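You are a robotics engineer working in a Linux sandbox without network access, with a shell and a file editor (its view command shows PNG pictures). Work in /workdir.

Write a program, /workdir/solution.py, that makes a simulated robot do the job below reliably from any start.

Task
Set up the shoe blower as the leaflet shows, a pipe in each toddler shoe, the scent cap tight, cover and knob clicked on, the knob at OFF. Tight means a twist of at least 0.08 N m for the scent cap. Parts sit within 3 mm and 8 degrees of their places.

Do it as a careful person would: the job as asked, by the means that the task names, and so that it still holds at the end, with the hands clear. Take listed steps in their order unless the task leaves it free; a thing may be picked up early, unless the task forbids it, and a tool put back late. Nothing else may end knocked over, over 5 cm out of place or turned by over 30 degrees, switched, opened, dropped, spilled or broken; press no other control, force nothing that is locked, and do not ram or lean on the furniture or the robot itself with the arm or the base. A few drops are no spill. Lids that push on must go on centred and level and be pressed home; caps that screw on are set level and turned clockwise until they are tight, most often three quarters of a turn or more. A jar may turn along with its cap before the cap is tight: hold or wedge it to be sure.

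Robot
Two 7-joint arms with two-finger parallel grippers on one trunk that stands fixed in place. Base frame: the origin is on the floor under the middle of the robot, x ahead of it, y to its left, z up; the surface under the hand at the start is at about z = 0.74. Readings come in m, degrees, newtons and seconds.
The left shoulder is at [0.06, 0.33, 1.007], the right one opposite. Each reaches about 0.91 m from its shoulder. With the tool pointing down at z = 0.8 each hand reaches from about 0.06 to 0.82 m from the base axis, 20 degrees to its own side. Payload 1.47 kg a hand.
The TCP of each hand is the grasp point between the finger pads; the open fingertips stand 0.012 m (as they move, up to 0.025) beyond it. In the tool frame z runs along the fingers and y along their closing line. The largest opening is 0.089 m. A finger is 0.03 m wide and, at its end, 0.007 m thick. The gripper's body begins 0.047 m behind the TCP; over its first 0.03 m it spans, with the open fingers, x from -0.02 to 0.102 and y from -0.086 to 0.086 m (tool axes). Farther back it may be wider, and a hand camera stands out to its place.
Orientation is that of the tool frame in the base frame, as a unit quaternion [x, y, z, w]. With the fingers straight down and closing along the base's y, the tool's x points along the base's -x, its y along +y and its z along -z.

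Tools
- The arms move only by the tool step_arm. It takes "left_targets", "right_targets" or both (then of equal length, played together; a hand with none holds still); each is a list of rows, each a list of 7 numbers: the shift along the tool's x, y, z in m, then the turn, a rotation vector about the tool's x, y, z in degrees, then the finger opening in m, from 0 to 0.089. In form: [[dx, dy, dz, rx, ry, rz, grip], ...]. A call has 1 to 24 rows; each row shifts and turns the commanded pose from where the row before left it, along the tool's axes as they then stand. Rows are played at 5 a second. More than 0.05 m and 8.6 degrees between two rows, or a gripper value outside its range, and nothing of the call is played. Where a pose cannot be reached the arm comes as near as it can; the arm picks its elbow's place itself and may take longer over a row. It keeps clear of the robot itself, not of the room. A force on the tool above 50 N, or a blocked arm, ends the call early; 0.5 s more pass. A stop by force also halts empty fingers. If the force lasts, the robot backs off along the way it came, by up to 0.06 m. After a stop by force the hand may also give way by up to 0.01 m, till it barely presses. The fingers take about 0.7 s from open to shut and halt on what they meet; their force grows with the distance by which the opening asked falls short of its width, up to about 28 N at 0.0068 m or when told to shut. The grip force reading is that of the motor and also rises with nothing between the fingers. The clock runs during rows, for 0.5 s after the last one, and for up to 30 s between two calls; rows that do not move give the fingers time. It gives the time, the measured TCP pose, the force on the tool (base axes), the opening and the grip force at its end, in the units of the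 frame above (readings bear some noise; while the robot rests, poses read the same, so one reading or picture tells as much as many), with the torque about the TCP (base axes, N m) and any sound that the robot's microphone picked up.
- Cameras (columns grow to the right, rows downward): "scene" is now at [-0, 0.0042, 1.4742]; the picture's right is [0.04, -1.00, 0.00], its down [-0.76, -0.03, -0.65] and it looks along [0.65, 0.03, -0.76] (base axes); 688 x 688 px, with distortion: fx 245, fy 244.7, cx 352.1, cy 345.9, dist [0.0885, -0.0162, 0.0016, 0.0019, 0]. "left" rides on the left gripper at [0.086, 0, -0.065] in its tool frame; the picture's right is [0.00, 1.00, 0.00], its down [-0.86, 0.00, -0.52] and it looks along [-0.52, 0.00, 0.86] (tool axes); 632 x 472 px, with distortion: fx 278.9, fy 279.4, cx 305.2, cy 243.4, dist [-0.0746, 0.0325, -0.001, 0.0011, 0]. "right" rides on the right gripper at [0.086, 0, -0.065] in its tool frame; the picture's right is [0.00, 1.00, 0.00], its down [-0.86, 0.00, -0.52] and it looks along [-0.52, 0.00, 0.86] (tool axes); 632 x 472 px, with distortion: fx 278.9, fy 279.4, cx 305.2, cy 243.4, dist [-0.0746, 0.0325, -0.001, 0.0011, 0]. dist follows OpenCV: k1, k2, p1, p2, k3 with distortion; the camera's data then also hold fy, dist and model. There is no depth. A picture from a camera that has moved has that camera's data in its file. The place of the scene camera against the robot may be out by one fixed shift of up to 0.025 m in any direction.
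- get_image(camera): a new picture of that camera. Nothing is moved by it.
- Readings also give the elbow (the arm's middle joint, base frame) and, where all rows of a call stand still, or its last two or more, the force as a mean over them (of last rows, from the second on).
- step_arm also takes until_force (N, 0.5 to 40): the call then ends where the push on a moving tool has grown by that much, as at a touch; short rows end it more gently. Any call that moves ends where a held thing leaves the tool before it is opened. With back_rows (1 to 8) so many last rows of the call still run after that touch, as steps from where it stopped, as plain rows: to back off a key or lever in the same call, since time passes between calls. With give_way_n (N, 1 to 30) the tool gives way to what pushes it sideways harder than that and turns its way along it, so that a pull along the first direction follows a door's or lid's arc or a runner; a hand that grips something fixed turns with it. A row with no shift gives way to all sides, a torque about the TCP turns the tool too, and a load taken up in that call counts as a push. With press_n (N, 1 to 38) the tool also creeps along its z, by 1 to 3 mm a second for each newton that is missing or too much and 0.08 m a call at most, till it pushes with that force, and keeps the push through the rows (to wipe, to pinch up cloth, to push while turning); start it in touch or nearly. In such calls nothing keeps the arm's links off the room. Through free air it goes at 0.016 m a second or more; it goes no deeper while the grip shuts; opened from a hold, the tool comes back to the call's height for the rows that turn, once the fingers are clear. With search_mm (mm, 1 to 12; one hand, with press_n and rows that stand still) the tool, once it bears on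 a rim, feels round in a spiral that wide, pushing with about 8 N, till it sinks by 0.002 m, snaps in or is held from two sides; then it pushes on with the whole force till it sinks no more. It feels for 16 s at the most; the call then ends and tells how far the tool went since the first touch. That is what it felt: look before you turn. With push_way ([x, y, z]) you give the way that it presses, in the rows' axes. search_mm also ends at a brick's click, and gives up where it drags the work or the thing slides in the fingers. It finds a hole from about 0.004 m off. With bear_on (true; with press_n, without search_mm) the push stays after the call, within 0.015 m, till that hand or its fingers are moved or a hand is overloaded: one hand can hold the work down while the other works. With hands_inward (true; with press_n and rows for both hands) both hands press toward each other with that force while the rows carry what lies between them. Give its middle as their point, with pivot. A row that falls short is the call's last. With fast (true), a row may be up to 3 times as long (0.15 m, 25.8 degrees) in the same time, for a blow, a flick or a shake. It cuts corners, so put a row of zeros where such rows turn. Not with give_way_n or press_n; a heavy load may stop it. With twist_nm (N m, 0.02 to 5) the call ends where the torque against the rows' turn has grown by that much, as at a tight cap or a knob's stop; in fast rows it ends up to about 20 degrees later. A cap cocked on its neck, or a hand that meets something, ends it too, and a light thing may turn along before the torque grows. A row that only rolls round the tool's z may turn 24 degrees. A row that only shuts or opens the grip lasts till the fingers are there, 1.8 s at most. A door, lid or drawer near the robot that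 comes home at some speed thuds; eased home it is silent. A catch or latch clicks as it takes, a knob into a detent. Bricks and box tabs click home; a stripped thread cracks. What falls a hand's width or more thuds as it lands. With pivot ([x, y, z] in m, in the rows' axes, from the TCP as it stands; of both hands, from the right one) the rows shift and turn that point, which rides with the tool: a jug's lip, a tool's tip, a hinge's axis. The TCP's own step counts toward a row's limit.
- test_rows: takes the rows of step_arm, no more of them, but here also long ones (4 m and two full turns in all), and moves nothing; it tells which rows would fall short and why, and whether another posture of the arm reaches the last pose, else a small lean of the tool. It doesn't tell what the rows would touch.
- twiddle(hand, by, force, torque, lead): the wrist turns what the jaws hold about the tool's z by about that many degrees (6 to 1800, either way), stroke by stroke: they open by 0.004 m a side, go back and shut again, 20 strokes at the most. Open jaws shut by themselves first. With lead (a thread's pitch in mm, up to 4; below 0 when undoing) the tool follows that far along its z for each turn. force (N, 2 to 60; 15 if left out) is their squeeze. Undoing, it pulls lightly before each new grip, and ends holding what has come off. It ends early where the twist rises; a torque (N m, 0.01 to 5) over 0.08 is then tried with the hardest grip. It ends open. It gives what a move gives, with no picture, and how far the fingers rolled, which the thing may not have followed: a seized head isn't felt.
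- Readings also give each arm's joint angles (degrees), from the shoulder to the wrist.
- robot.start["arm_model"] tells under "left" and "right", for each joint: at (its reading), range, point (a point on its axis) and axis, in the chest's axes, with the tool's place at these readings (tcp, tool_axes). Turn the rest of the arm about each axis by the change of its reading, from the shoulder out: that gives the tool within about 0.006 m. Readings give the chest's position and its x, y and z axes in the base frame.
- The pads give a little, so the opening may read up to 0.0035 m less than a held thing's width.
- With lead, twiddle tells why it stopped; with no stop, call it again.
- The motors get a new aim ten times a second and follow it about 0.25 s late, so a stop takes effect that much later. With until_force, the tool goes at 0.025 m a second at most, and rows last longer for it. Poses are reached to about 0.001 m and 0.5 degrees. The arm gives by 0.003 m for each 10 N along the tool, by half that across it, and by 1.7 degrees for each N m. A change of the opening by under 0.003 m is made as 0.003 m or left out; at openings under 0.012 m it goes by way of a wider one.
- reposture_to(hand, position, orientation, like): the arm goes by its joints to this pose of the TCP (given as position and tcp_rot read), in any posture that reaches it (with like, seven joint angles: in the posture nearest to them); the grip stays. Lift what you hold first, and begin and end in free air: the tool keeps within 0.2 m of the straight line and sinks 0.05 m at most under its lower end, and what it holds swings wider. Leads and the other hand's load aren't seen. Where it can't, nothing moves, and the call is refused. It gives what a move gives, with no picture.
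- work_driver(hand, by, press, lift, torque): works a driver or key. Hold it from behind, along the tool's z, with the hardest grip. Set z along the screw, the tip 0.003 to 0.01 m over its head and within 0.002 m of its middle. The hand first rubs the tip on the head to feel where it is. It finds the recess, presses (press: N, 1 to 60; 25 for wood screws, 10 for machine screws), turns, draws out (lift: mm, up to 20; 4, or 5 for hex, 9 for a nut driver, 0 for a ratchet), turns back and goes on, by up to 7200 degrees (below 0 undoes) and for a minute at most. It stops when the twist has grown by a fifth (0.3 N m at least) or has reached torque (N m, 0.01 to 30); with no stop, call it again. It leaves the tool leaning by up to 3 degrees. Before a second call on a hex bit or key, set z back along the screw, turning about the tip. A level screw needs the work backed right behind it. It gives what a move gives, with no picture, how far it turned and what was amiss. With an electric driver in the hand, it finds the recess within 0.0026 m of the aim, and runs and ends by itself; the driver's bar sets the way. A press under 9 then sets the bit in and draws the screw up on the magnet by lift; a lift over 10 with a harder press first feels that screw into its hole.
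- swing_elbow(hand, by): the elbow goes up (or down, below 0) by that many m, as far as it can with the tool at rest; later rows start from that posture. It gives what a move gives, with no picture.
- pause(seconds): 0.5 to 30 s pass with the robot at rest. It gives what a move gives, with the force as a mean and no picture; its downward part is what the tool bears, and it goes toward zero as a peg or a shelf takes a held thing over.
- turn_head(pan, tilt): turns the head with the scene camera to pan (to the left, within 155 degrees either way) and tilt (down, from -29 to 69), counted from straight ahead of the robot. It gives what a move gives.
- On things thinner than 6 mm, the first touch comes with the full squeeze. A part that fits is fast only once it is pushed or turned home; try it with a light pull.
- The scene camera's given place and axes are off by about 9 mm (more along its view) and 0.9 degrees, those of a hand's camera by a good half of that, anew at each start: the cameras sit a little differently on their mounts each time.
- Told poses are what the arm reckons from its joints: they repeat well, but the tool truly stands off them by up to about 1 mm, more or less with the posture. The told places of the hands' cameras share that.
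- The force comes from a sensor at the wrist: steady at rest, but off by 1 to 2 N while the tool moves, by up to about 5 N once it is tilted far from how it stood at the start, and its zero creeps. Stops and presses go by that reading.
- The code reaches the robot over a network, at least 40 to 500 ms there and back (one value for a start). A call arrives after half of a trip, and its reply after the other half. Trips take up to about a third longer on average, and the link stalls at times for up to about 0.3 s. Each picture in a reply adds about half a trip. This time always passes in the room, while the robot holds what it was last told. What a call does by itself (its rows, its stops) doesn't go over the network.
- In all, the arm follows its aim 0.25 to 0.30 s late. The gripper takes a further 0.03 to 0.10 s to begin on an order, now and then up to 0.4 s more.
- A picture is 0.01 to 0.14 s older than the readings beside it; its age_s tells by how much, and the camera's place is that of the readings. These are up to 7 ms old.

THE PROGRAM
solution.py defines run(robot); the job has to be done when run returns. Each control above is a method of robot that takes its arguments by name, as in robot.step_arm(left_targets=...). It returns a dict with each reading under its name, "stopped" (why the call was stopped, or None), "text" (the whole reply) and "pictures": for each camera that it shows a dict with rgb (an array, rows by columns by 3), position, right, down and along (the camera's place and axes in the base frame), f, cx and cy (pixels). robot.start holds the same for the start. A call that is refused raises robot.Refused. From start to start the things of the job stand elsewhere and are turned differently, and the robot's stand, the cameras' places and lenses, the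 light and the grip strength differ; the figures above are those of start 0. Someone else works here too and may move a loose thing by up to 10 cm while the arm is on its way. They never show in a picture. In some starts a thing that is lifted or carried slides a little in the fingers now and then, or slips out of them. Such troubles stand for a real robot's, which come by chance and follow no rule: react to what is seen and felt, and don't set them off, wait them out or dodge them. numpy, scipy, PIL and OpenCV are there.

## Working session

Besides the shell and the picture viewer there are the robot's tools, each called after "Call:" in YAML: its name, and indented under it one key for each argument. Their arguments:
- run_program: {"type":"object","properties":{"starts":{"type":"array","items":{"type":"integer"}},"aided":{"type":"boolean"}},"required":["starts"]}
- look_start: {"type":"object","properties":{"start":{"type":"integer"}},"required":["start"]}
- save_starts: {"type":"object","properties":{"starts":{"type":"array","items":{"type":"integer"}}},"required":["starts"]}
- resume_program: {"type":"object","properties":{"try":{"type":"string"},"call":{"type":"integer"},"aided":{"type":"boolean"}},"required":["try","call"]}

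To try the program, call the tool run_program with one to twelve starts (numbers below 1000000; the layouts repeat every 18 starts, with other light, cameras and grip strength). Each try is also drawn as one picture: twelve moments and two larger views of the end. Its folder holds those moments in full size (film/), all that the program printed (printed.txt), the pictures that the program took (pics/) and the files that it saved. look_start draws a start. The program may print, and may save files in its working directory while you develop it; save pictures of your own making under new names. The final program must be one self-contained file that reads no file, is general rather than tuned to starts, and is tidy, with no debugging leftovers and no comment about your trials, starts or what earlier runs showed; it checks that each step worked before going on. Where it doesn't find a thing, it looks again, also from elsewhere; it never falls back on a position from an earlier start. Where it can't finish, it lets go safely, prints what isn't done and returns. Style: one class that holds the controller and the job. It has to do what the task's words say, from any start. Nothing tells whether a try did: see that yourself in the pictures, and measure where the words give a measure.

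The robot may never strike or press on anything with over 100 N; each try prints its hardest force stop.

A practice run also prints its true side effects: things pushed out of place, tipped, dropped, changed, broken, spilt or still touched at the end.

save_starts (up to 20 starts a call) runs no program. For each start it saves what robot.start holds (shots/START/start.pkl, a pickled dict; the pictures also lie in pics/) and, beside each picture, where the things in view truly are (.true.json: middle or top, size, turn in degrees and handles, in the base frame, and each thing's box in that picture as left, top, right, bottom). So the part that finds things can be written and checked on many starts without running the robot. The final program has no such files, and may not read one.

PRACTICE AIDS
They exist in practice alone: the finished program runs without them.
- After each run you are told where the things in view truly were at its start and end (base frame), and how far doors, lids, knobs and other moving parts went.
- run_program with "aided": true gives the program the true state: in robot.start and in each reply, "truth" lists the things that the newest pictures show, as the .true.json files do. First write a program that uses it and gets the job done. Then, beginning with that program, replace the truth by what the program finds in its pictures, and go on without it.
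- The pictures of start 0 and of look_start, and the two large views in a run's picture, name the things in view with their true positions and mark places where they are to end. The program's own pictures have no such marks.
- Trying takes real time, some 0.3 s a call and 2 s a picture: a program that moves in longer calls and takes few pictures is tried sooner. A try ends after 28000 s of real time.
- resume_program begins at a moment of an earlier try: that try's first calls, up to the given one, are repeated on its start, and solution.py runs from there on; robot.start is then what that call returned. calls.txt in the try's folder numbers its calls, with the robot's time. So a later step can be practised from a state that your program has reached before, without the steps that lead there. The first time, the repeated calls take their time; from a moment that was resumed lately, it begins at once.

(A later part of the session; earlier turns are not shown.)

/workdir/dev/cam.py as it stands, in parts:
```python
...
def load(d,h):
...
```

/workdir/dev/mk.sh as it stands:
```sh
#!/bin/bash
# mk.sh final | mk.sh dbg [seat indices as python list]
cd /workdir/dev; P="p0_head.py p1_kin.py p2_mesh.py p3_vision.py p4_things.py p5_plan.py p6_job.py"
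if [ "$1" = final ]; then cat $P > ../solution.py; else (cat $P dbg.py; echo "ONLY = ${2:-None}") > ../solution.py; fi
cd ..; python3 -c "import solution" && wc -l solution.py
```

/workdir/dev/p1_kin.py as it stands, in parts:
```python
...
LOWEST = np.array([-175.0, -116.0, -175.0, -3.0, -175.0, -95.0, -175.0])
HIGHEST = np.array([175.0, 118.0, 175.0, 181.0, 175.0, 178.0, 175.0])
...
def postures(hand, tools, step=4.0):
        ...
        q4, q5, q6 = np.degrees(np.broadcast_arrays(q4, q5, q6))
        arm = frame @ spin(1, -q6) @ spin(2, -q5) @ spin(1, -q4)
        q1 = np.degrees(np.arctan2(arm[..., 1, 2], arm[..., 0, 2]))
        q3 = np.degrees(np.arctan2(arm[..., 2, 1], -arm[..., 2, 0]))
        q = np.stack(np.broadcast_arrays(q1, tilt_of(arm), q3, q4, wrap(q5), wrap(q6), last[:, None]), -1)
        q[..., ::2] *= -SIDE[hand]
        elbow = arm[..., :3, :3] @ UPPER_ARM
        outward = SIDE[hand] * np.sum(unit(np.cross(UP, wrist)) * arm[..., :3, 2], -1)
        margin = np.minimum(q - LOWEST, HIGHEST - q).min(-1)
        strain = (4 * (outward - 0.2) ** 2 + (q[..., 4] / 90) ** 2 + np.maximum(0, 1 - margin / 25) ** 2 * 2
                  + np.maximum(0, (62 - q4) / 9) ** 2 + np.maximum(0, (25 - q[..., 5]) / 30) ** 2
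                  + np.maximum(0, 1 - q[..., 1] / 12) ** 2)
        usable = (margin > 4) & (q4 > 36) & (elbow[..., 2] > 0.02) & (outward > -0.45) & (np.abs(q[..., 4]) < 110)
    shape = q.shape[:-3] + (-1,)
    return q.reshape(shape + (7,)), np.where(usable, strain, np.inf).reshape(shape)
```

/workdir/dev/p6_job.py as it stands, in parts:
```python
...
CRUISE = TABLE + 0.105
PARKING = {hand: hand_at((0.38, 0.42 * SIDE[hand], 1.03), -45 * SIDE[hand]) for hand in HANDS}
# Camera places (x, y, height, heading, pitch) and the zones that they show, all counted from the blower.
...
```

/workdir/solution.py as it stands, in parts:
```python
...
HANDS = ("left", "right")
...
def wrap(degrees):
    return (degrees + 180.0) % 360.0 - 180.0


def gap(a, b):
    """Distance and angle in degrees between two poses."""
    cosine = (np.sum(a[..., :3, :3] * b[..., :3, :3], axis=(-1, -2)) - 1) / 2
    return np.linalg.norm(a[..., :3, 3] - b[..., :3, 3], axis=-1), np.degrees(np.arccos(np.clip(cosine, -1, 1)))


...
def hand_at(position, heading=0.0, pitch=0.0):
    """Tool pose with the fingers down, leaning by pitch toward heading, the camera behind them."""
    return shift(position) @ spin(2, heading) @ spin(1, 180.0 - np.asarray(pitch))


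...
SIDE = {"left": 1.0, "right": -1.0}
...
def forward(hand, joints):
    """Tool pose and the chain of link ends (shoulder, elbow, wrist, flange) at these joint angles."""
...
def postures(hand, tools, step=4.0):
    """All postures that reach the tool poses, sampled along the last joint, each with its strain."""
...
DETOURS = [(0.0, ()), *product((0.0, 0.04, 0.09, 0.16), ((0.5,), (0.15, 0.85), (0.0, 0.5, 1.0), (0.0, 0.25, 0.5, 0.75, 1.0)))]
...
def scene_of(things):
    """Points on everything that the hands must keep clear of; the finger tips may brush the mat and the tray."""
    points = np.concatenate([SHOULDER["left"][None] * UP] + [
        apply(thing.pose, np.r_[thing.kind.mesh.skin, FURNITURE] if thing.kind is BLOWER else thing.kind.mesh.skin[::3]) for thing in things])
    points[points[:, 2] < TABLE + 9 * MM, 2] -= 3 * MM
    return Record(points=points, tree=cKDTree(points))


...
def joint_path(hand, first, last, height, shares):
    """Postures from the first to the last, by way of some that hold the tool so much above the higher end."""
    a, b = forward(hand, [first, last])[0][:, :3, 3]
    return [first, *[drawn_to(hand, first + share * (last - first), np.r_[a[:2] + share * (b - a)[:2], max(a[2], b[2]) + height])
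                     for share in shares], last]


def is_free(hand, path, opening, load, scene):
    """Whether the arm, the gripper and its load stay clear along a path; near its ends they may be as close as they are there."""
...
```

Call:
run_program:
  starts: [16,4]
  aided: true

```text
start 16: the program ran to its end; ended at 0 s after 0 calls; force stops 0; side effects: none; picture: runs/014_start16/film.png
truly, at the start (base frame, m): riser tube middle [0.603, -0.205, 0.773], turned -90.0 degrees; air pipe middle [0.709, -0.205, 0.789], turned -90.0 degrees; riser tube middle [0.603, -0.263, 0.773], turned -90.0 degrees; air pipe middle [0.709, -0.263, 0.789], turned -90.0 degrees; riser tube middle [0.595, -0.326, 0.773], turned -30.0 degrees; air pipe middle [0.709, -0.321, 0.789], turned -90.0 degrees; riser tube middle [0.603, -0.379, 0.773], turned -90.0 degrees; air pipe middle [0.709, -0.379, 0.789], turned -90.0 degrees; air filter middle [0.543, -0.342, 0.77], turned -90.0 degrees; scent cartridge middle [0.539, -0.186, 0.769], turned -67.0 degrees; red toddler shoe middle [0.502, 0.409, 0.778], turned -85.0 degrees; red toddler shoe middle [0.682, 0.412, 0.778], turned -91.0 degrees; blue toddler shoe middle [0.592, 0.419, 0.778], turned -92.0 degrees; blue toddler shoe middle [0.798, 0.417, 0.778], turned 77.0 degrees; filter cover middle [0.48, -0.342, 0.762], turned -90.0 degrees; scent cap middle [0.473, -0.211, 0.763], turned -73.0 degrees
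truly, at the end (base frame, m): riser tube middle [0.603, -0.205, 0.773], turned -90.0 degrees; air pipe middle [0.709, -0.205, 0.789], turned -90.0 degrees; riser tube middle [0.603, -0.263, 0.773], turned -90.0 degrees; air pipe middle [0.709, -0.263, 0.789], turned -90.0 degrees; riser tube middle [0.595, -0.326, 0.773], turned -30.0 degrees; air pipe middle [0.709, -0.321, 0.789], turned -90.0 degrees; riser tube middle [0.603, -0.379, 0.773], turned -90.0 degrees; air pipe middle [0.709, -0.379, 0.789], turned -90.0 degrees; air filter middle [0.543, -0.342, 0.77], turned -90.0 degrees; scent cartridge middle [0.539, -0.186, 0.769], turned -67.0 degrees; red toddler shoe middle [0.502, 0.409, 0.778], turned -85.0 degrees; red toddler shoe middle [0.682, 0.412, 0.778], turned -91.0 degrees; blue toddler shoe middle [0.592, 0.419, 0.778], turned -92.0 degrees; blue toddler shoe middle [0.798, 0.417, 0.778], turned 77.0 degrees; filter cover middle [0.48, -0.342, 0.762], turned -90.0 degrees; scent cap middle [0.473, -0.211, 0.763], turned -73.0 degrees

start 4: the program ran to its end; ended at 8 s after 2 calls; force stops 0; side effects: none; picture: runs/014_start4/film.png
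truly, at the start (base frame, m): riser tube middle [0.603, -0.105, 0.773], turned -90.0 degrees; air pipe middle [0.709, -0.105, 0.789], turned -90.0 degrees; riser tube middle [0.603, -0.163, 0.773], turned -90.0 degrees; air pipe middle [0.709, -0.163, 0.789], turned -90.0 degrees; riser tube middle [0.603, -0.221, 0.773], turned -90.0 degrees; air pipe middle [0.709, -0.221, 0.789], turned -90.0 degrees; riser tube middle [0.603, -0.279, 0.773], turned -90.0 degrees; air pipe middle [0.709, -0.279, 0.789], turned -90.0 degrees; air filter middle [0.543, -0.242, 0.77], turned -90.0 degrees; scent cartridge middle [0.54, -0.105, 0.769], turned -90.0 degrees; red toddler shoe middle [0.503, 0.504, 0.778], turned -87.0 degrees; red toddler shoe middle [0.683, 0.501, 0.778], turned -93.0 degrees; blue toddler shoe middle [0.593, 0.51, 0.778], turned -94.0 degrees; blue toddler shoe middle [0.775, 0.597, 0.778], turned 98.0 degrees; filter cover middle [0.399, -0.227, 0.754], turned 3.0 degrees; scent cap middle [0.483, -0.121, 0.763], turned 162.0 degrees
truly, at the end (base frame, m): riser tube middle [0.603, -0.105, 0.773], turned -90.0 degrees; air pipe middle [0.709, -0.105, 0.789], turned -90.0 degrees; riser tube middle [0.603, -0.163, 0.773], turned -90.0 degrees; air pipe middle [0.709, -0.163, 0.789], turned -90.0 degrees; riser tube middle [0.603, -0.221, 0.773], turned -90.0 degrees; air pipe middle [0.709, -0.221, 0.789], turned -90.0 degrees; riser tube middle [0.603, -0.279, 0.773], turned -90.0 degrees; air pipe middle [0.709, -0.279, 0.789], turned -90.0 degrees; air filter middle [0.543, -0.242, 0.77], turned -90.0 degrees; scent cartridge middle [0.54, -0.105, 0.769], turned -90.0 degrees; red toddler shoe middle [0.503, 0.504, 0.778], turned -87.0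 degrees; red toddler shoe middle [0.683, 0.501, 0.778], turned -93.0 degrees; blue toddler shoe middle [0.593, 0.51, 0.778], turned -94.0 degrees; blue toddler shoe middle [0.775, 0.597, 0.778], turned 98.0 degrees; filter cover middle [0.399, -0.227, 0.754], turned 3.0 degrees; scent cap middle [0.483, -0.121, 0.763], turned 162.0 degrees
```

```bash
cd /workdir && tail -n 12 runs/014_start16/log.txt runs/014_start4/log.txt; cat runs/014_start4/moves.txt
```

```text
==> runs/014_start16/log.txt <==
Stopped: the left hand can't get a look at the blower
Not done: cartridge, filter, knob, cap, cover, riser, riser, riser, riser, red shoe, blue shoe, red shoe, blue shoe, pipe, pipe, pipe, pipe
   0   0 END cpu 1 mem 135

==> runs/014_start4/log.txt <==
Stopped: the left hand can't get a look at the blower
Not done: cartridge, filter, knob, cap, cover, riser, riser, riser, riser, red shoe, blue shoe, red shoe, blue shoe, pipe, pipe, pipe, pipe
   8   2 END cpu 0 mem 136
1 5 repo l  (-239.7 158.2 450.0) F (-0.6 -0.1 1.0) M [-0.23, -0.07, -0.06] w88.8 [66, -1, -33, 100, -55, 123, 24]  
2 8 repo l  (-286.7 247.4 289.6) F (-0.1 0.0 0.0) M [-0.01, -0.01, 0.0] w88.8 [131, 33, -154, 133, 14, 77, 106]  
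```

```bash
cd /workdir && export OMP_NUM_THREADS=1 && cat > dev/i3.py <<'EOF'
import sys; sys.path.insert(0,'/workdir')
from solution import *
st=pickle.load(open('/workdir/shots/16/start.pkl','rb'))
for hand in HANDS:
    q0=np.array(st[hand+'_joint angles']); print(hand,q0,forward(hand,q0)[0][:3,3],st[hand+'_position'])
    for y,x,h in ((.42,.38,-45),(.42,.38,45),(.42,.38,180),(.42,.38,90),(.42,.38,-90),(.36,.42,-45),(.36,.42,0)):
        G=hand_at((x,y*SIDE[hand],1.03),h*SIDE[hand]); q,s=postures(hand,G,2.); i=s.argmin(); sc=scene_of([])
        print(' ',x,y,h,q[i].round(),'%.1f'%s[i],[int(is_free(hand,joint_path(hand,q0,q[i],*d),.089,np.zeros((0,3)),sc)) for d in DETOURS])
EOF
python3 dev/i3.py
```

```text
left [  36.5  -10.6    2.9  113.8    0.6   76.7 -140.8] [ 0.4  0.1  1.1] [0.3873, 0.0582, 1.0551]
  0.38 0.42 -45 [-153.   36.  147.  133.  -19.   79.  138.] 0.3 [0, 0, 0, 0, 0, 0, 0, 0, 0, 0, 0, 0, 0, 0, 0, 0, 0]
  0.38 0.42 45 [-153.   36.  147.  133.  -19.   79. -132.] 0.3 [0, 0, 0, 0, 0, 0, 0, 0, 0, 0, 0, 0, 0, 0, 0, 0, 0]
  0.38 0.42 180 [-155.   35.  148.  133.  -18.   79.    2.] 0.3 [0, 0, 0, 0, 0, 0, 0, 0, 0, 0, 0, 0, 0, 0, 0, 0, 0]
  0.38 0.42 90 [-155.   35.  148.  133.  -18.   79.  -88.] 0.3 [0, 0, 0, 0, 0, 0, 0, 0, 0, 0, 0, 0, 0, 0, 0, 0, 0]
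  0.38 0.42 -90 [-155.   35.  148.  133.  -18.   79.   92.] 0.3 [0, 0, 0, 0, 0, 0, 0, 0, 0, 0, 0, 0, 0, 0, 0, 0, 0]
  0.42 0.36 -45 [-151.   26.  152.  129.  -13.   75.  142.] 0.0 [0, 0, 0, 0, 0, 0, 0, 0, 0, 0, 0, 0, 0, 0, 0, 0, 0]
  0.42 0.36 0 [-124.   37.  133.  128.  -26.   81. -160.] 0.9 [0, 0, 0, 0, 0, 0, 0, 0, 0, 0, 0, 0, 0, 0, 0, 0, 0]
right [  73.2  -43.1  -41.6  126.1  -27.    89.  -139.3] [ 0.4 -0.3  1.1] [0.3848, -0.2569, 1.064]
  0.38 0.42 -45 [-153.   36.  147.  133.  -19.   79.  138.] 0.3 [0, 0, 0, 0, 0, 0, 0, 0, 0, 0, 0, 0, 0, 0, 0, 0, 0]
  0.38 0.42 45 [-153.   36.  147.  133.  -19.   79. -132.] 0.3 [0, 0, 0, 0, 0, 0, 0, 0, 0, 0, 0, 0, 0, 0, 0, 0, 0]
  0.38 0.42 180 [-155.   35.  148.  133.  -18.   79.    2.] 0.3 [0, 0, 0, 0, 0, 0, 0, 0, 0, 0, 0, 0, 0, 0, 0, 0, 0]
  0.38 0.42 90 [-155.   35.  148.  133.  -18.   79.  -88.] 0.3 [0, 0, 0, 0, 0, 0, 0, 0, 0, 0, 0, 0, 0, 0, 0, 0, 0]
  0.38 0.42 -90 [-155.   35.  148.  133.  -18.   79.   92.] 0.3 [0, 0, 0, 0, 0, 0, 0, 0, 0, 0, 0, 0, 0, 0, 0, 0, 0]
  0.42 0.36 -45 [-151.   26.  152.  129.  -13.   75.  142.] 0.0 [0, 0, 0, 0, 0, 0, 0, 0, 0, 0, 0, 0, 0, 0, 0, 0, 0]
  0.42 0.36 0 [-124.   37.  133.  128.  -26.   81. -160.] 0.9 [0, 0, 0, 0, 0, 0, 0, 0, 0, 0, 0, 0, 0, 0, 0, 0, 0]
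```

```bash
cd /workdir && export OMP_NUM_THREADS=1 && python3 - <<'EOF'
def sub(f,a,b):
    s=open(f).read(); assert s.count(a)==1,(f,a,s.count(a)); open(f,'w').write(s.replace(a,b))
f='dev/p1_kin.py'
s=open(f).read(); a=s.index("        margin = np.minimum")
s=s[:a]+'''        q = np.stack([q, wrap(q * (1, -1, 1, 1, 1, 1, 1) + (180, 0, 180, 0, 0, 0, 0))], -2)
        margin = np.minimum(q - LOWEST, HIGHEST - q).min(-1)
        strain = (4 * (outward[..., None] - 0.2) ** 2 + (q[..., 4] / 90) ** 2 + np.maximum(0, 1 - margin / 25) ** 2 * 2
                  + np.maximum(0, (62 - q[..., 3]) / 9) ** 2 + np.maximum(0, (25 - q[..., 5]) / 30) ** 2
                  + np.maximum(0, 1 - np.abs(q[..., 1]) / 12) ** 2 + np.maximum(0, np.abs(q[..., 0]) / 90 - 1) ** 2)
        usable = (margin > 4) & (q[..., 3] > 36) & (np.abs(q[..., 4]) < 110) & ((elbow[..., 2] > 0.02) & (outward > -0.45))[..., None]
    shape = q.shape[:-4] + (-1,)
    return q.reshape(shape + (7,)), np.where(usable, strain, np.inf).reshape(shape)
'''
open(f,'w').write(s)
EOF
dev/mk.sh dbg; python3 dev/i3.py; python3 - <<'EOF'
import sys; sys.path.insert(0,'/workdir')
from solution import *
G=hand_at((.45,.2,.95),30,20); q,s=postures('left',G); ok=np.isfinite(s); print(q.shape, ok.sum(), max(gap(forward('left',q[ok])[0],G)[0]), max(gap(forward('left',q[ok])[0],G)[1]), (q[ok][:,1]<0).sum())
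EOF
```

```text
1686 solution.py
left [  36.5  -10.6    2.9  113.8    0.6   76.7 -140.8] [ 0.4  0.1  1.1] [0.3873, 0.0582, 1.0551]
  0.38 0.42 -45 [  6. -30. -17. 133.  -9.  76. 128.] 0.0 [1, 1, 1, 1, 1, 1, 1, 1, 1, 1, 1, 1, 1, 1, 1, 1, 1]
  0.38 0.42 45 [   6.  -30.  -17.  133.   -9.   76. -142.] 0.0 [1, 1, 1, 1, 1, 1, 1, 1, 1, 1, 1, 1, 1, 1, 1, 1, 1]
  0.38 0.42 180 [  3. -30. -15. 133.  -8.  76.  -8.] 0.0 [1, 1, 1, 1, 1, 1, 1, 1, 1, 1, 1, 1, 1, 1, 1, 1, 1]
  0.38 0.42 90 [  3. -30. -15. 133.  -8.  76. -98.] 0.0 [1, 1, 1, 1, 1, 1, 1, 1, 1, 1, 1, 1, 1, 1, 1, 1, 1]
  0.38 0.42 -90 [  3. -30. -15. 133.  -8.  76.  82.] 0.0 [1, 1, 1, 1, 1, 1, 1, 1, 1, 1, 1, 1, 1, 1, 1, 1, 1]
  0.42 0.36 -45 [ 19. -24. -20. 129.  -8.  75. 138.] 0.0 [1, 1, 1, 1, 1, 1, 1, 1, 1, 1, 1, 1, 1, 1, 1, 1, 1]
  0.42 0.36 0 [  56.  -37.  -47.  128.  -26.   81. -160.] 0.9 [1, 1, 1, 1, 1, 1, 1, 1, 1, 1, 1, 1, 1, 1, 1, 1, 1]
right [  73.2  -43.1  -41.6  126.1  -27.    89.  -139.3] [ 0.4 -0.3  1.1] [0.3848, -0.2569, 1.064]
  0.38 0.42 -45 [  6. -30. -17. 133.  -9.  76. 128.] 0.0 [1, 1, 1, 1, 1, 1, 1, 1, 1, 1, 1, 1, 1, 1, 1, 1, 1]
  0.38 0.42 45 [   6.  -30.  -17.  133.   -9.   76. -142.] 0.0 [1, 1, 1, 1, 1, 1, 1, 1, 1, 1, 1, 1, 1, 1, 1, 1, 1]
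  0.38 0.42 180 [  3. -30. -15. 133.  -8.  76.  -8.] 0.0 [1, 1, 1, 1, 1, 1, 1, 1, 1, 1, 1, 1, 1, 1, 1, 1, 1]
  0.38 0.42 90 [  3. -30. -15. 133.  -8.  76. -98.] 0.0 [1, 1, 1, 1, 1, 1, 1, 1, 1, 1, 1, 1, 1, 1, 1, 1, 1]
  0.38 0.42 -90 [  3. -30. -15. 133.  -8.  76.  82.] 0.0 [1, 1, 1, 1, 1, 1, 1, 1, 1, 1, 1, 1, 1, 1, 1, 1, 1]
  0.42 0.36 -45 [ 19. -24. -20. 129.  -8.  75. 138.] 0.0 [1, 1, 1, 1, 1, 1, 1, 1, 1, 1, 1, 1, 1, 1, 1, 1, 1]
  0.42 0.36 0 [  56.  -37.  -47.  128.  -26.   81. -160.] 0.9 [1, 1, 1, 1, 1, 1, 1, 1, 1, 1, 1, 1, 1, 1, 1, 1, 1]
(348, 7) 30 6.304854800243424e-16 1.2074182697257333e-06 17
```

```bash
cd /workdir && sed -i 's/1.03), -45 \* SIDE\[hand\]) for hand/1.03), 180) for hand/' dev/p6_job.py && dev/mk.sh dbg
```

```text
1686 solution.py
```

Call:
run_program:
  starts: [16,4]
  aided: true

```text
start 16: the program ran to its end; ended at 2401 s after 1959 calls; force stops 0; side effects: none; picture: runs/015_start16/film.png
truly, at the start (base frame, m): riser tube middle [0.603, -0.205, 0.773], turned -90.0 degrees; air pipe middle [0.709, -0.205, 0.789], turned -90.0 degrees; riser tube middle [0.603, -0.263, 0.773], turned -90.0 degrees; air pipe middle [0.709, -0.263, 0.789], turned -90.0 degrees; riser tube middle [0.595, -0.326, 0.773], turned -30.0 degrees; air pipe middle [0.709, -0.321, 0.789], turned -90.0 degrees; riser tube middle [0.603, -0.379, 0.773], turned -90.0 degrees; air pipe middle [0.709, -0.379, 0.789], turned -90.0 degrees; air filter middle [0.543, -0.342, 0.77], turned -90.0 degrees; scent cartridge middle [0.539, -0.186, 0.769], turned -67.0 degrees; red toddler shoe middle [0.502, 0.409, 0.778], turned -85.0 degrees; red toddler shoe middle [0.682, 0.412, 0.778], turned -91.0 degrees; blue toddler shoe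 middle [0.592, 0.419, 0.778], turned -92.0 degrees; blue toddler shoe middle [0.798, 0.417, 0.778], turned 77.0 degrees; filter cover middle [0.48, -0.342, 0.762], turned -90.0 degrees; scent cap middle [0.473, -0.211, 0.763], turned -73.0 degrees
truly, at the end (base frame, m): riser tube middle [0.661, 0.218, 0.81], turned -129.0 degrees; air pipe middle [0.709, -0.205, 0.789], turned -90.0 degrees; riser tube middle [0.66, 0.013, 0.81], turned -133.0 degrees; air pipe middle [0.709, -0.263, 0.789], turned -90.0 degrees; riser tube middle [0.661, 0.122, 0.81], turned -59.0 degrees; air pipe middle [0.709, -0.321, 0.789], turned -90.0 degrees; riser tube middle [0.658, -0.083, 0.81], turned -88.0 degrees; air pipe middle [0.709, -0.379, 0.789], turned -90.0 degrees; red toddler shoe middle [0.538, 0.218, 0.776], turned 178.0 degrees; red toddler shoe middle [0.682, 0.412, 0.778], turned -91.0 degrees; blue toddler shoe middle [0.545, -0.082, 0.776], turned 179.0 degrees; blue toddler shoe middle [0.798, 0.417, 0.778], turned 77.0 degrees; filter cover middle [0.723, 0.192, 0.819], turned -90.0 degrees; scent cap middle [0.722, 0.047, 0.816], turned -128.0 degrees; timer knob middle [0.721, -0.073, 0.796], turned -90.0 degrees; draining board middle [0.637, 0.415, 0.744], turned -89.0 degrees

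start 4: the program ran to its end; ended at 1740 s after 1317 calls; force stops 0; side effects: none; picture: runs/015_start4/film.png
truly, at the start (base frame, m): riser tube middle [0.603, -0.105, 0.773], turned -90.0 degrees; air pipe middle [0.709, -0.105, 0.789], turned -90.0 degrees; riser tube middle [0.603, -0.163, 0.773], turned -90.0 degrees; air pipe middle [0.709, -0.163, 0.789], turned -90.0 degrees; riser tube middle [0.603, -0.221, 0.773], turned -90.0 degrees; air pipe middle [0.709, -0.221, 0.789], turned -90.0 degrees; riser tube middle [0.603, -0.279, 0.773], turned -90.0 degrees; air pipe middle [0.709, -0.279, 0.789], turned -90.0 degrees; air filter middle [0.543, -0.242, 0.77], turned -90.0 degrees; scent cartridge middle [0.54, -0.105, 0.769], turned -90.0 degrees; red toddler shoe middle [0.503, 0.504, 0.778], turned -87.0 degrees; red toddler shoe middle [0.683, 0.501, 0.778], turned -93.0 degrees; blue toddler shoe middle [0.593, 0.51, 0.778], turned -94.0 degrees; blue toddler shoe middle [0.775, 0.597, 0.778], turned 98.0 degrees; filter cover middle [0.399, -0.227, 0.754], turned 3.0 degrees; scent cap middle [0.483, -0.121, 0.763], turned 162.0 degrees
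truly, at the end (base frame, m): riser tube middle [0.661, 0.319, 0.81], turned -108.0 degrees; air pipe middle [0.709, -0.105, 0.789], turned -90.0 degrees; riser tube middle [0.661, 0.224, 0.81], turned -159.0 degrees; air pipe middle [0.709, -0.163, 0.789], turned -90.0 degrees; riser tube middle [0.662, 0.114, 0.81], turned -98.0 degrees; air pipe middle [0.709, -0.221, 0.789], turned -90.0 degrees; riser tube middle [0.662, 0.018, 0.81], turned -66.0 degrees; air pipe middle [0.709, -0.279, 0.789], turned -90.0 degrees; red toddler shoe middle [0.503, 0.504, 0.778], turned -87.0 degrees; red toddler shoe middle [0.549, 0.318, 0.776], turned -179.0 degrees; blue toddler shoe middle [0.593, 0.51, 0.778], turned -94.0 degrees; blue toddler shoe middle [0.775, 0.597, 0.778], turned 98.0 degrees; filter cover middle [0.724, 0.293, 0.819], turned -90.0 degrees; scent cap middle [0.724, 0.148, 0.816], turned 31.0 degrees; timer knob middle [0.724, 0.028, 0.796], turned -91.0 degrees; folded grey shorts middle [0.374, -0.628, 0.764], turned -89.0 degrees
```

```bash
cd /workdir; cut -c1-150 runs/015_start4/log.txt | head -150
```

```text
  47  26 SURVEY [ 662.1  168.4  740. ] -0.09 cpu19 red48 red47 blu47 blu43 ris69 ris67 ris65 ris64 fil37 cap61 car57 kno48 pip55 pip52 pip52 pip51 cov
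  47  26 PLAN cartridge L 4.4 w23 (-123.1 -272.6 29.4) l18>-99 h-98 -> seat (62.0 -20.1 66.5) l20>-45 h-45 cpu0
  75  31     fit pick p9 0.46 (1.1 0.4 -0.5) 2.1 T(0.1 1.1 -0.1) t4/0
  77  34     fit pick p10 0.56 (0.0 -0.0 -0.6) 1.6 T(0.1 1.1 -0.8) t5/0
  80  37     fit pick p11 0.59 (-0.1 -0.5 -0.4) 0.3 T(0.0 0.6 -1.2) t5/0
  94  48     fit held p12 0.52 (2.9 -2.6 -0.1) 3.1 T(2.9 -2.3 -1.5) t3/5
  98  53     fit held p13 0.51 (-0.1 -0.0 -0.2) 0.2 T(1.9 -2.9 -1.9) t0/2
 102  57     ! step {'until_force': 2.5} the force on the tool changed by as much as w 
 105  59     ! step {'press_n': 8, 'search_mm': 5} it sank and bears again, or is held from two  
 113  59     SPIRAL [[0.0016, -0.0039, -0.0116]]
 128  67   put (1.2 -3.5 -2.4) 2.3
 139  74     fit exam p15 0.56 (-2.4 3.2 0.6) 3.0 T(0.2 0.0 -0.7) t4/2
 139  74   HOME cartridge 0.3 -1.2 3.7
 139  74 PLAN filter L 5.2 w79 (-121.1 -408.7 29.7) l27>0 h179 -> seat (62.2 124.9 67.4) l30>0 h179 cpu0
 146  78     fit pick p16 0.55 (0.1 -1.1 -0.0) 0.5 T(-2.0 0.6 -0.3) t3/0
 152  83     fit pick p17 0.65 (-0.1 0.2 -0.3) 0.4 T(-2.0 0.7 -0.7) t3/0
 158  88     fit pick p18 0.53 (-0.5 -0.1 -0.5) 1.5 T(-2.6 0.7 -1.1) t4/0
 179 105     fit held p19 0.38 (0.3 0.0 -0.6) 1.9 T(-2.3 0.5 -2.2) t2/4
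 182 108     fit held p20 0.52 (-5.5 1.0 3.7) 19.9 T(-7.3 1.3 0.9) t20/3
 189 114     fit held p21 0.67 (-0.1 0.2 0.1) 0.2 T(-8.1 1.6 -1.3) t0/22
 193 119     fit held p22 0.66 (0.1 -0.0 0.2) 0.1 T(-8.3 1.5 -0.9) t0/22
 197 123     ! step {'until_force': 2.5} the force on the tool changed by as much as w 
 200 125     ! step {'press_n': 8, 'search_mm': 5} it sank and bears again, or is held from two  
 209 125     SPIRAL [[0.0113, -0.0034, -0.0258]]
 231 137   put (11.0 -4.6 2.3) 5.3
 241 145     fit exam p24 0.73 (8.4 -2.0 -3.1) 18.9 T(-0.8 -0.2 -1.4) t23/27
 241 145   NOTHOME filter 21.3 -0.8 22.9
 241 145 PLAN filter L 4.8 w79 (82.2 117.4 66.6) l2>9 h0 -> seat (62.2 124.9 67.4) l20>0 h179 cpu0
 249 150     fit pick p25 0.44 (1.1 0.3 -0.1) 0.7 T(0.3 0.0 -1.5) t23/27
 253 155     fit pick p26 0.45 (0.7 0.1 -0.2) 1.7 T(1.1 0.1 -1.7) t25/27
 258 160     fit pick p27 0.57 (0.3 0.1 0.1) 1.3 T(1.3 0.2 -1.6) t26/27
 281 176     fit held p28 0.30 (-0.4 0.3 -0.1) 0.7 T(-1.4 -0.2 -1.2) t1/1
 284 180     fit held p29 0.30 (-0.1 -0.0 0.2) 0.3 T(-1.0 0.3 -1.8) t0/0
 287 184     ! step {'until_force': 2.5} the force on the tool changed by as much as w 
 304 193   put (-1.4 1.6 1.6) 3.5
 314 200     fit exam p31 0.50 (0.8 0.3 1.4) 2.1 T(-0.4 -0.3 -0.7) t3/3
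 314 200   NOTHOME filter 0.7 3.9 3.5
 314 200 PUSH filter
 326 206     ! step {'until_force': 2.5} the force on the tool changed by as much as w 
 358 224     fit exam p33 0.62 (-0.7 -0.1 -3.9) 3.8 T(-1.1 -0.4 -0.6) t1/2
 358 224   HOME filter 1.4 -0.0 1.2
 358 224 PLAN knob L 5.2 w31 (-120.0 -329.4 18.0) l21>-15 h160 -> seat (61.8 -140.1 55.2) l20>-45 h134 cpu0
 366 228     fit pick p34 0.43 (0.1 -0.3 -0.2) 0.1 T?
 370 233     fit pick p35 0.51 (-0.0 0.0 -0.4) 0.4 T?
 375 238     fit pick p36 0.53 (-0.1 -0.0 -0.0) 0.5 T?
 392 250     fit held p37 0.31 (-2.5 3.6 -5.3) 11.0 T?
 397 255     fit held p38 0.41 (-0.1 -0.1 -0.3) 0.2 T?
 402 260     fit held p39 0.41 (-0.3 0.1 -0.1) 0.2 T?
 405 263     ! step {'until_force': 2.5} the force on the tool changed by as much as w 
 426 274   put (1.9 -3.4 -8.4) 1.7
 435 281     fit exam p41 0.25 (5.7 -7.1 5.3) 13.5 T?
 435 281   NOTHOME knob 13.1 -3.2 25.2
 435 281 PLAN knob L 7.9 w31 (70.1 -150.2 52.0) l19>-20 h-4 -> seat (61.8 -140.1 55.2) l30>14 h14 cpu2
 440 284     fit pick p42 0.16 (5.3 3.8 -0.1) 6.2 T?
knob: it isn't where it was
 440 284   SEARCH knob (75.4 -146.4 51.9)
 460 294   FOUND (68.1 -147.6 63.0) t38 0.53 T? p45
 460 294 PLAN knob R 6.6 w31 (68.1 -147.6 63.0) l24>76 h-15 -> seat (61.8 -140.1 55.2) l30>0 h0 cpu0
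 472 299     fit pick p46 0.52 (-0.8 -0.5 -0.2) 1.7 T?
 476 304     fit pick p47 0.60 (-0.2 0.0 0.1) 1.1 T?
 481 309     fit pick p48 0.58 (-0.0 0.1 -0.1) 0.4 T?
 494 319     fit held p49 0.26 (-0.2 0.0 -0.1) 1.0 T?
 498 324     fit held p50 0.22 (0.0 0.2 0.1) 0.4 T?
 505 331     fit held p51 0.26 (0.0 0.2 -0.2) 0.1 T?
 511 336     fit held p52 0.21 (-0.0 -0.1 0.1) 0.1 T?
 514 340     ! step {'until_force': 2.5} the force on the tool changed by as much as w 
 524 345     ! step {'press_n': 24.0}  snap
 529 348     ! step {'press_n': 36.0} the arm was blocked; the commanded pose is no 
 536 352   put (-2.1 -0.4 0.5) 3.0
 547 359     fit exam p54 0.58 (1.5 0.5 0.7) 1.0 T?
 547 359   HOME knob 0.2 0.7 3.8
 547 359 PLAN cap L 3.1 w40 (-179.7 -288.3 22.9) l8>-119 h-119 -> seat (62.0 -20.1 82.0) l10>-60 h-60 cpu0
 558 364     fit pick p55 0.45 (0.4 -0.3 -0.2) 0.8 T(-0.2 0.8 -0.3) t2/0
 562 369     fit pick p56 0.49 (0.1 -0.2 -0.1) 0.2 T(-0.1 0.6 -0.5) t2/0
 567 374     fit pick p57 0.42 (0.2 -0.0 0.4) 0.6 T(0.1 0.6 -0.1) t2/0
 583 387     fit held p58 0.45 (0.4 -0.7 -0.1) 0.4 T(0.5 -0.4 0.1) t0/2
 589 392     fit held p59 0.50 (-0.0 -0.5 0.3) 0.4 T(0.1 -0.8 -0.1) t0/1
 591 395     ! step {'until_force': 2.5} the force on the tool changed by as much as w 
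 601 401   put (0.4 -0.6 1.1) 0.5
 613 408     fit exam p61 0.64 (-0.6 1.0 -2.2) 0.9 T(-0.2 -0.4 -0.5) t1/0
 613 408   NOTHOME cap 0.4 5.5 1.2
 616 411     fit pick p62 0.63 (0.0 0.8 0.4) 0.9 T(-0.1 0.4 -0.1) t1/0
 620 415     fit pick p63 0.68 (0.0 -0.1 0.1) 0.3 T(-0.1 0.3 -0.0) t1/0
 624 420     fit pick p64 0.67 (0.2 -0.1 -0.1) 0.6 T(0.1 0.2 -0.1) t1/0
 639 428     twist l l10>57 h58 99/120 z81.0 False
 661 441     twist l l10>59 h58 99/120 z80.0 False
 683 454     twist l l10>59 h59 100/120 z79.0 False
 700 462     twist l l10>57 h58 99/120 z78.1 False
 719 472     twist l l10>57 h58 99/120 z76.9 False
 736 483     twist l l10>58 h59 56/120 z76.6 True
 754 496     twist l l10>56 h58 2/120 z76.4 True
 766 504     fit exam p66 0.65 (-0.2 0.0 -0.8) 0.7 T(-0.1 0.3 -0.4) t1/0
 766 504   HOME cap 0.2 -0.4 1.3
 766 504 PLAN cover L 3.9 w27 (-263.8 -394.0 14.8) l0>83 h3 -> seat (62.2 124.9 79.5) l0>5 h-90 cpu0
 775 508     fit pick p67 0.70 (0.4 -0.9 0.1) 0.5 T(-0.3 0.5 1.0) t1/0
 779 513     fit pick p68 0.74 (0.0 -0.1 -0.0) 0.3 T(-0.3 0.4 1.0) t0/0
 784 518     fit pick p69 0.70 (0.1 -0.0 -0.4) 0.2 T(-0.2 0.4 0.6) t0/0
 803 531     fit held p70 0.44 (-1.1 0.2 -0.6) 0.2 T(-0.2 -0.2 -0.4) t0/0
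 809 536     fit held p71 0.41 (-0.2 -0.2 -0.2) 0.2 T(0.4 -0.8 -0.7) t0/0
 812 540     ! step {'until_force': 2.5} the force on the tool changed by as much as w 
 822 545     ! step {'press_n': 24.0}  snap
 831 549   put (-0.7 -0.7 -1.8) 0.9
 841 556     fit exam p73 0.49 (0.7 0.4 0.4) 1.2 T(0.3 -0.1 -0.1) t1/0
 841 556   HOME cover 0.3 -0.6 1.4
 841 556 PLAN riser L 3.1 w30 (-60.0 -273.0 32.9) l10>-70 h-72 -> seat (0.2 150.0 70.0) l9>-90 h-90 cpu2
 853 560     fit pick p74 0.66 (0.9 0.1 0.4) 0.3 T(-0.1 0.4 0.3) t0/0
 857 565     fit pick p75 0.71 (0.2 0.2 0.2) 0.7 T(0.1 0.6 0.5) t0/0
 862 570     fit pick p76 0.71 (-0.0 0.0 0.1) 0.7 T(0.1 0.6 0.5) t0/0
 879 583     fit held p77 0.26 (0.8 -0.2 -0.3) 0.4 T(0.4 0.4 -0.3) t0/1
 884 588     fit held p78 0.27 (-0.1 0.0 -0.2) 0.2 T(0.5 -0.4 -0.1) t1/1
 887 592     ! step {'until_force': 2.5} the force on the tool changed by as much as w 
 897 597   put (-0.5 0.7 1.8) 0.5
 908 604     fit exam p80 0.60 (0.0 -0.5 -1.2) 0.4 T(0.3 -0.7 0.3) t0/0
 908 604   HOME riser 1.0 0.3 0.2
 908 604 PLAN riser L 3.2 w30 (-60.2 -330.5 32.8) l10>-50 h129 -> seat (0.1 55.0 70.0) l9>-120 h59 cpu2
 914 607     fit pick p81 0.65 (0.5 -0.1 0.4) 0.6 T(-0.6 0.8 0.3) t0/0
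 919 612     fit pick p82 0.68 (0.2 -0.0 0.5) 0.1 T(-0.4 0.7 0.8) t0/0
 925 617     fit pick p83 0.62 (0.1 0.0 0.1) 0.0 T(-0.3 0.8 0.9) t0/0
 940 628     fit held p84 0.73 (0.2 0.1 0.0) 0.2 T(0.2 0.5 0.7) t0/0
 945 633     fit held p85 0.74 (-0.4 -0.1 -0.2) 0.2 T(0.3 -0.0 0.6) t0/0
 948 637     ! step {'until_force': 2.5} the force on the tool changed by as much as w 
 960 642   put (-1.0 -0.2 0.9) 0.7
 970 649     fit exam p87 0.66 (0.1 -0.2 -0.1) 0.1 T(0.5 -0.3 0.3) t0/0
 970 649   HOME riser 0.7 0.3 0.3
 970 649 PLAN riser R 3.3 w30 (-60.2 -388.1 32.6) l19>66 h-113 -> seat (-0.1 -55.0 70.0) l20>59 h-120 cpu1
 979 654     fit pick p88 0.62 (-0.2 -0.8 0.1) 0.1 T(-1.4 0.5 -0.3) t0/0
 983 659     fit pick p89 0.66 (0.1 -0.0 0.1) 0.1 T(-1.3 0.4 -0.2) t0/0
 988 664     fit pick p90 0.61 (-0.1 0.0 -0.1) 0.2 T(-1.4 0.5 -0.3) t0/0
1003 675     fit held p91 0.37 (-1.9 0.5 -0.5) 1.1 T(-0.7 -0.2 -2.0) t1/2
1009 680     fit held p92 0.37 (0.3 -0.2 0.0) 0.2 T(-1.1 0.2 -1.8) t0/1
1012 684     ! step {'until_force': 2.5} the force on the tool changed by as much as w 
1025 690   put (-0.3 -0.6 0.2) 0.5
1033 697     fit exam p94 0.72 (0.1 0.7 -0.3) 0.8 T(-0.4 -0.4 -0.2) t0/0
1033 697   HOME riser 0.5 -0.2 0.3
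1033 697 PLAN riser R 3.1 w30 (-60.2 -445.6 32.3) l9>68 h-114 -> seat (-0.2 -150.0 70.0) l10>89 h-90 cpu0
1039 700     fit pick p95 0.55 (-0.4 -1.2 0.0) 0.5 T(-1.5 0.5 -0.6) t0/0
1044 705     fit pick p96 0.55 (-0.0 -0.0 -0.1) 0.2 T(-1.6 0.5 -0.8) t1/0
1048 710     fit pick p97 0.51 (-0.1 0.0 -0.1) 0.1 T(-1.6 0.5 -0.9) t1/0
1066 722     fit held p98 0.30 (-0.8 0.1 -0.4) 0.4 T(-0.7 -0.5 -1.8) t1/1
1070 727     fit held p99 0.32 (0.0 0.1 0.0) 0.0 T(-0.8 -0.9 -1.8) t0/0
1072 730     ! step {'until_force': 2.5} the force on the tool changed by as much as w 
1084 736   put (-0.4 -0.9 -1.6) 0.6
1094 743     fit exam p101 0.64 (0.5 0.1 1.3) 0.3 T(-0.4 0.2 -0.4) t0/0
1094 743   HOME riser 0.3 -0.4 0.3
1094 743 PLAN red shoe L 3.1 w44 (20.6 332.7 10.1) l0>-82 h-92 -> seat (-122.8 150.2 6.0) l0>5 h179 cpu1
1104 748     fit pick p102 0.50 (0.7 -0.1 -1.2) 1.1 T(-0.1 -0.0 0.9) t1/0
1109 753     fit pick p103 0.49 (0.0 -0.2 -0.4) 0.2 T(-0.1 -0.1 0.6) t1/0
1113 757     fit pick p104 0.43 (-0.2 -1.0 -0.3) 0.8 T(-0.0 -0.8 0.3) t1/0
1129 769     fit held p105 0.20 (-9.5 -0.1 -2.6) 3.4 T(-8.7 -0.1 -2.2) t3/1
1136 776     fit held p106 0.22 (0.2 -0.4 -0.2) 0.5 T(-7.8 -0.3 -2.9) t0/5
```

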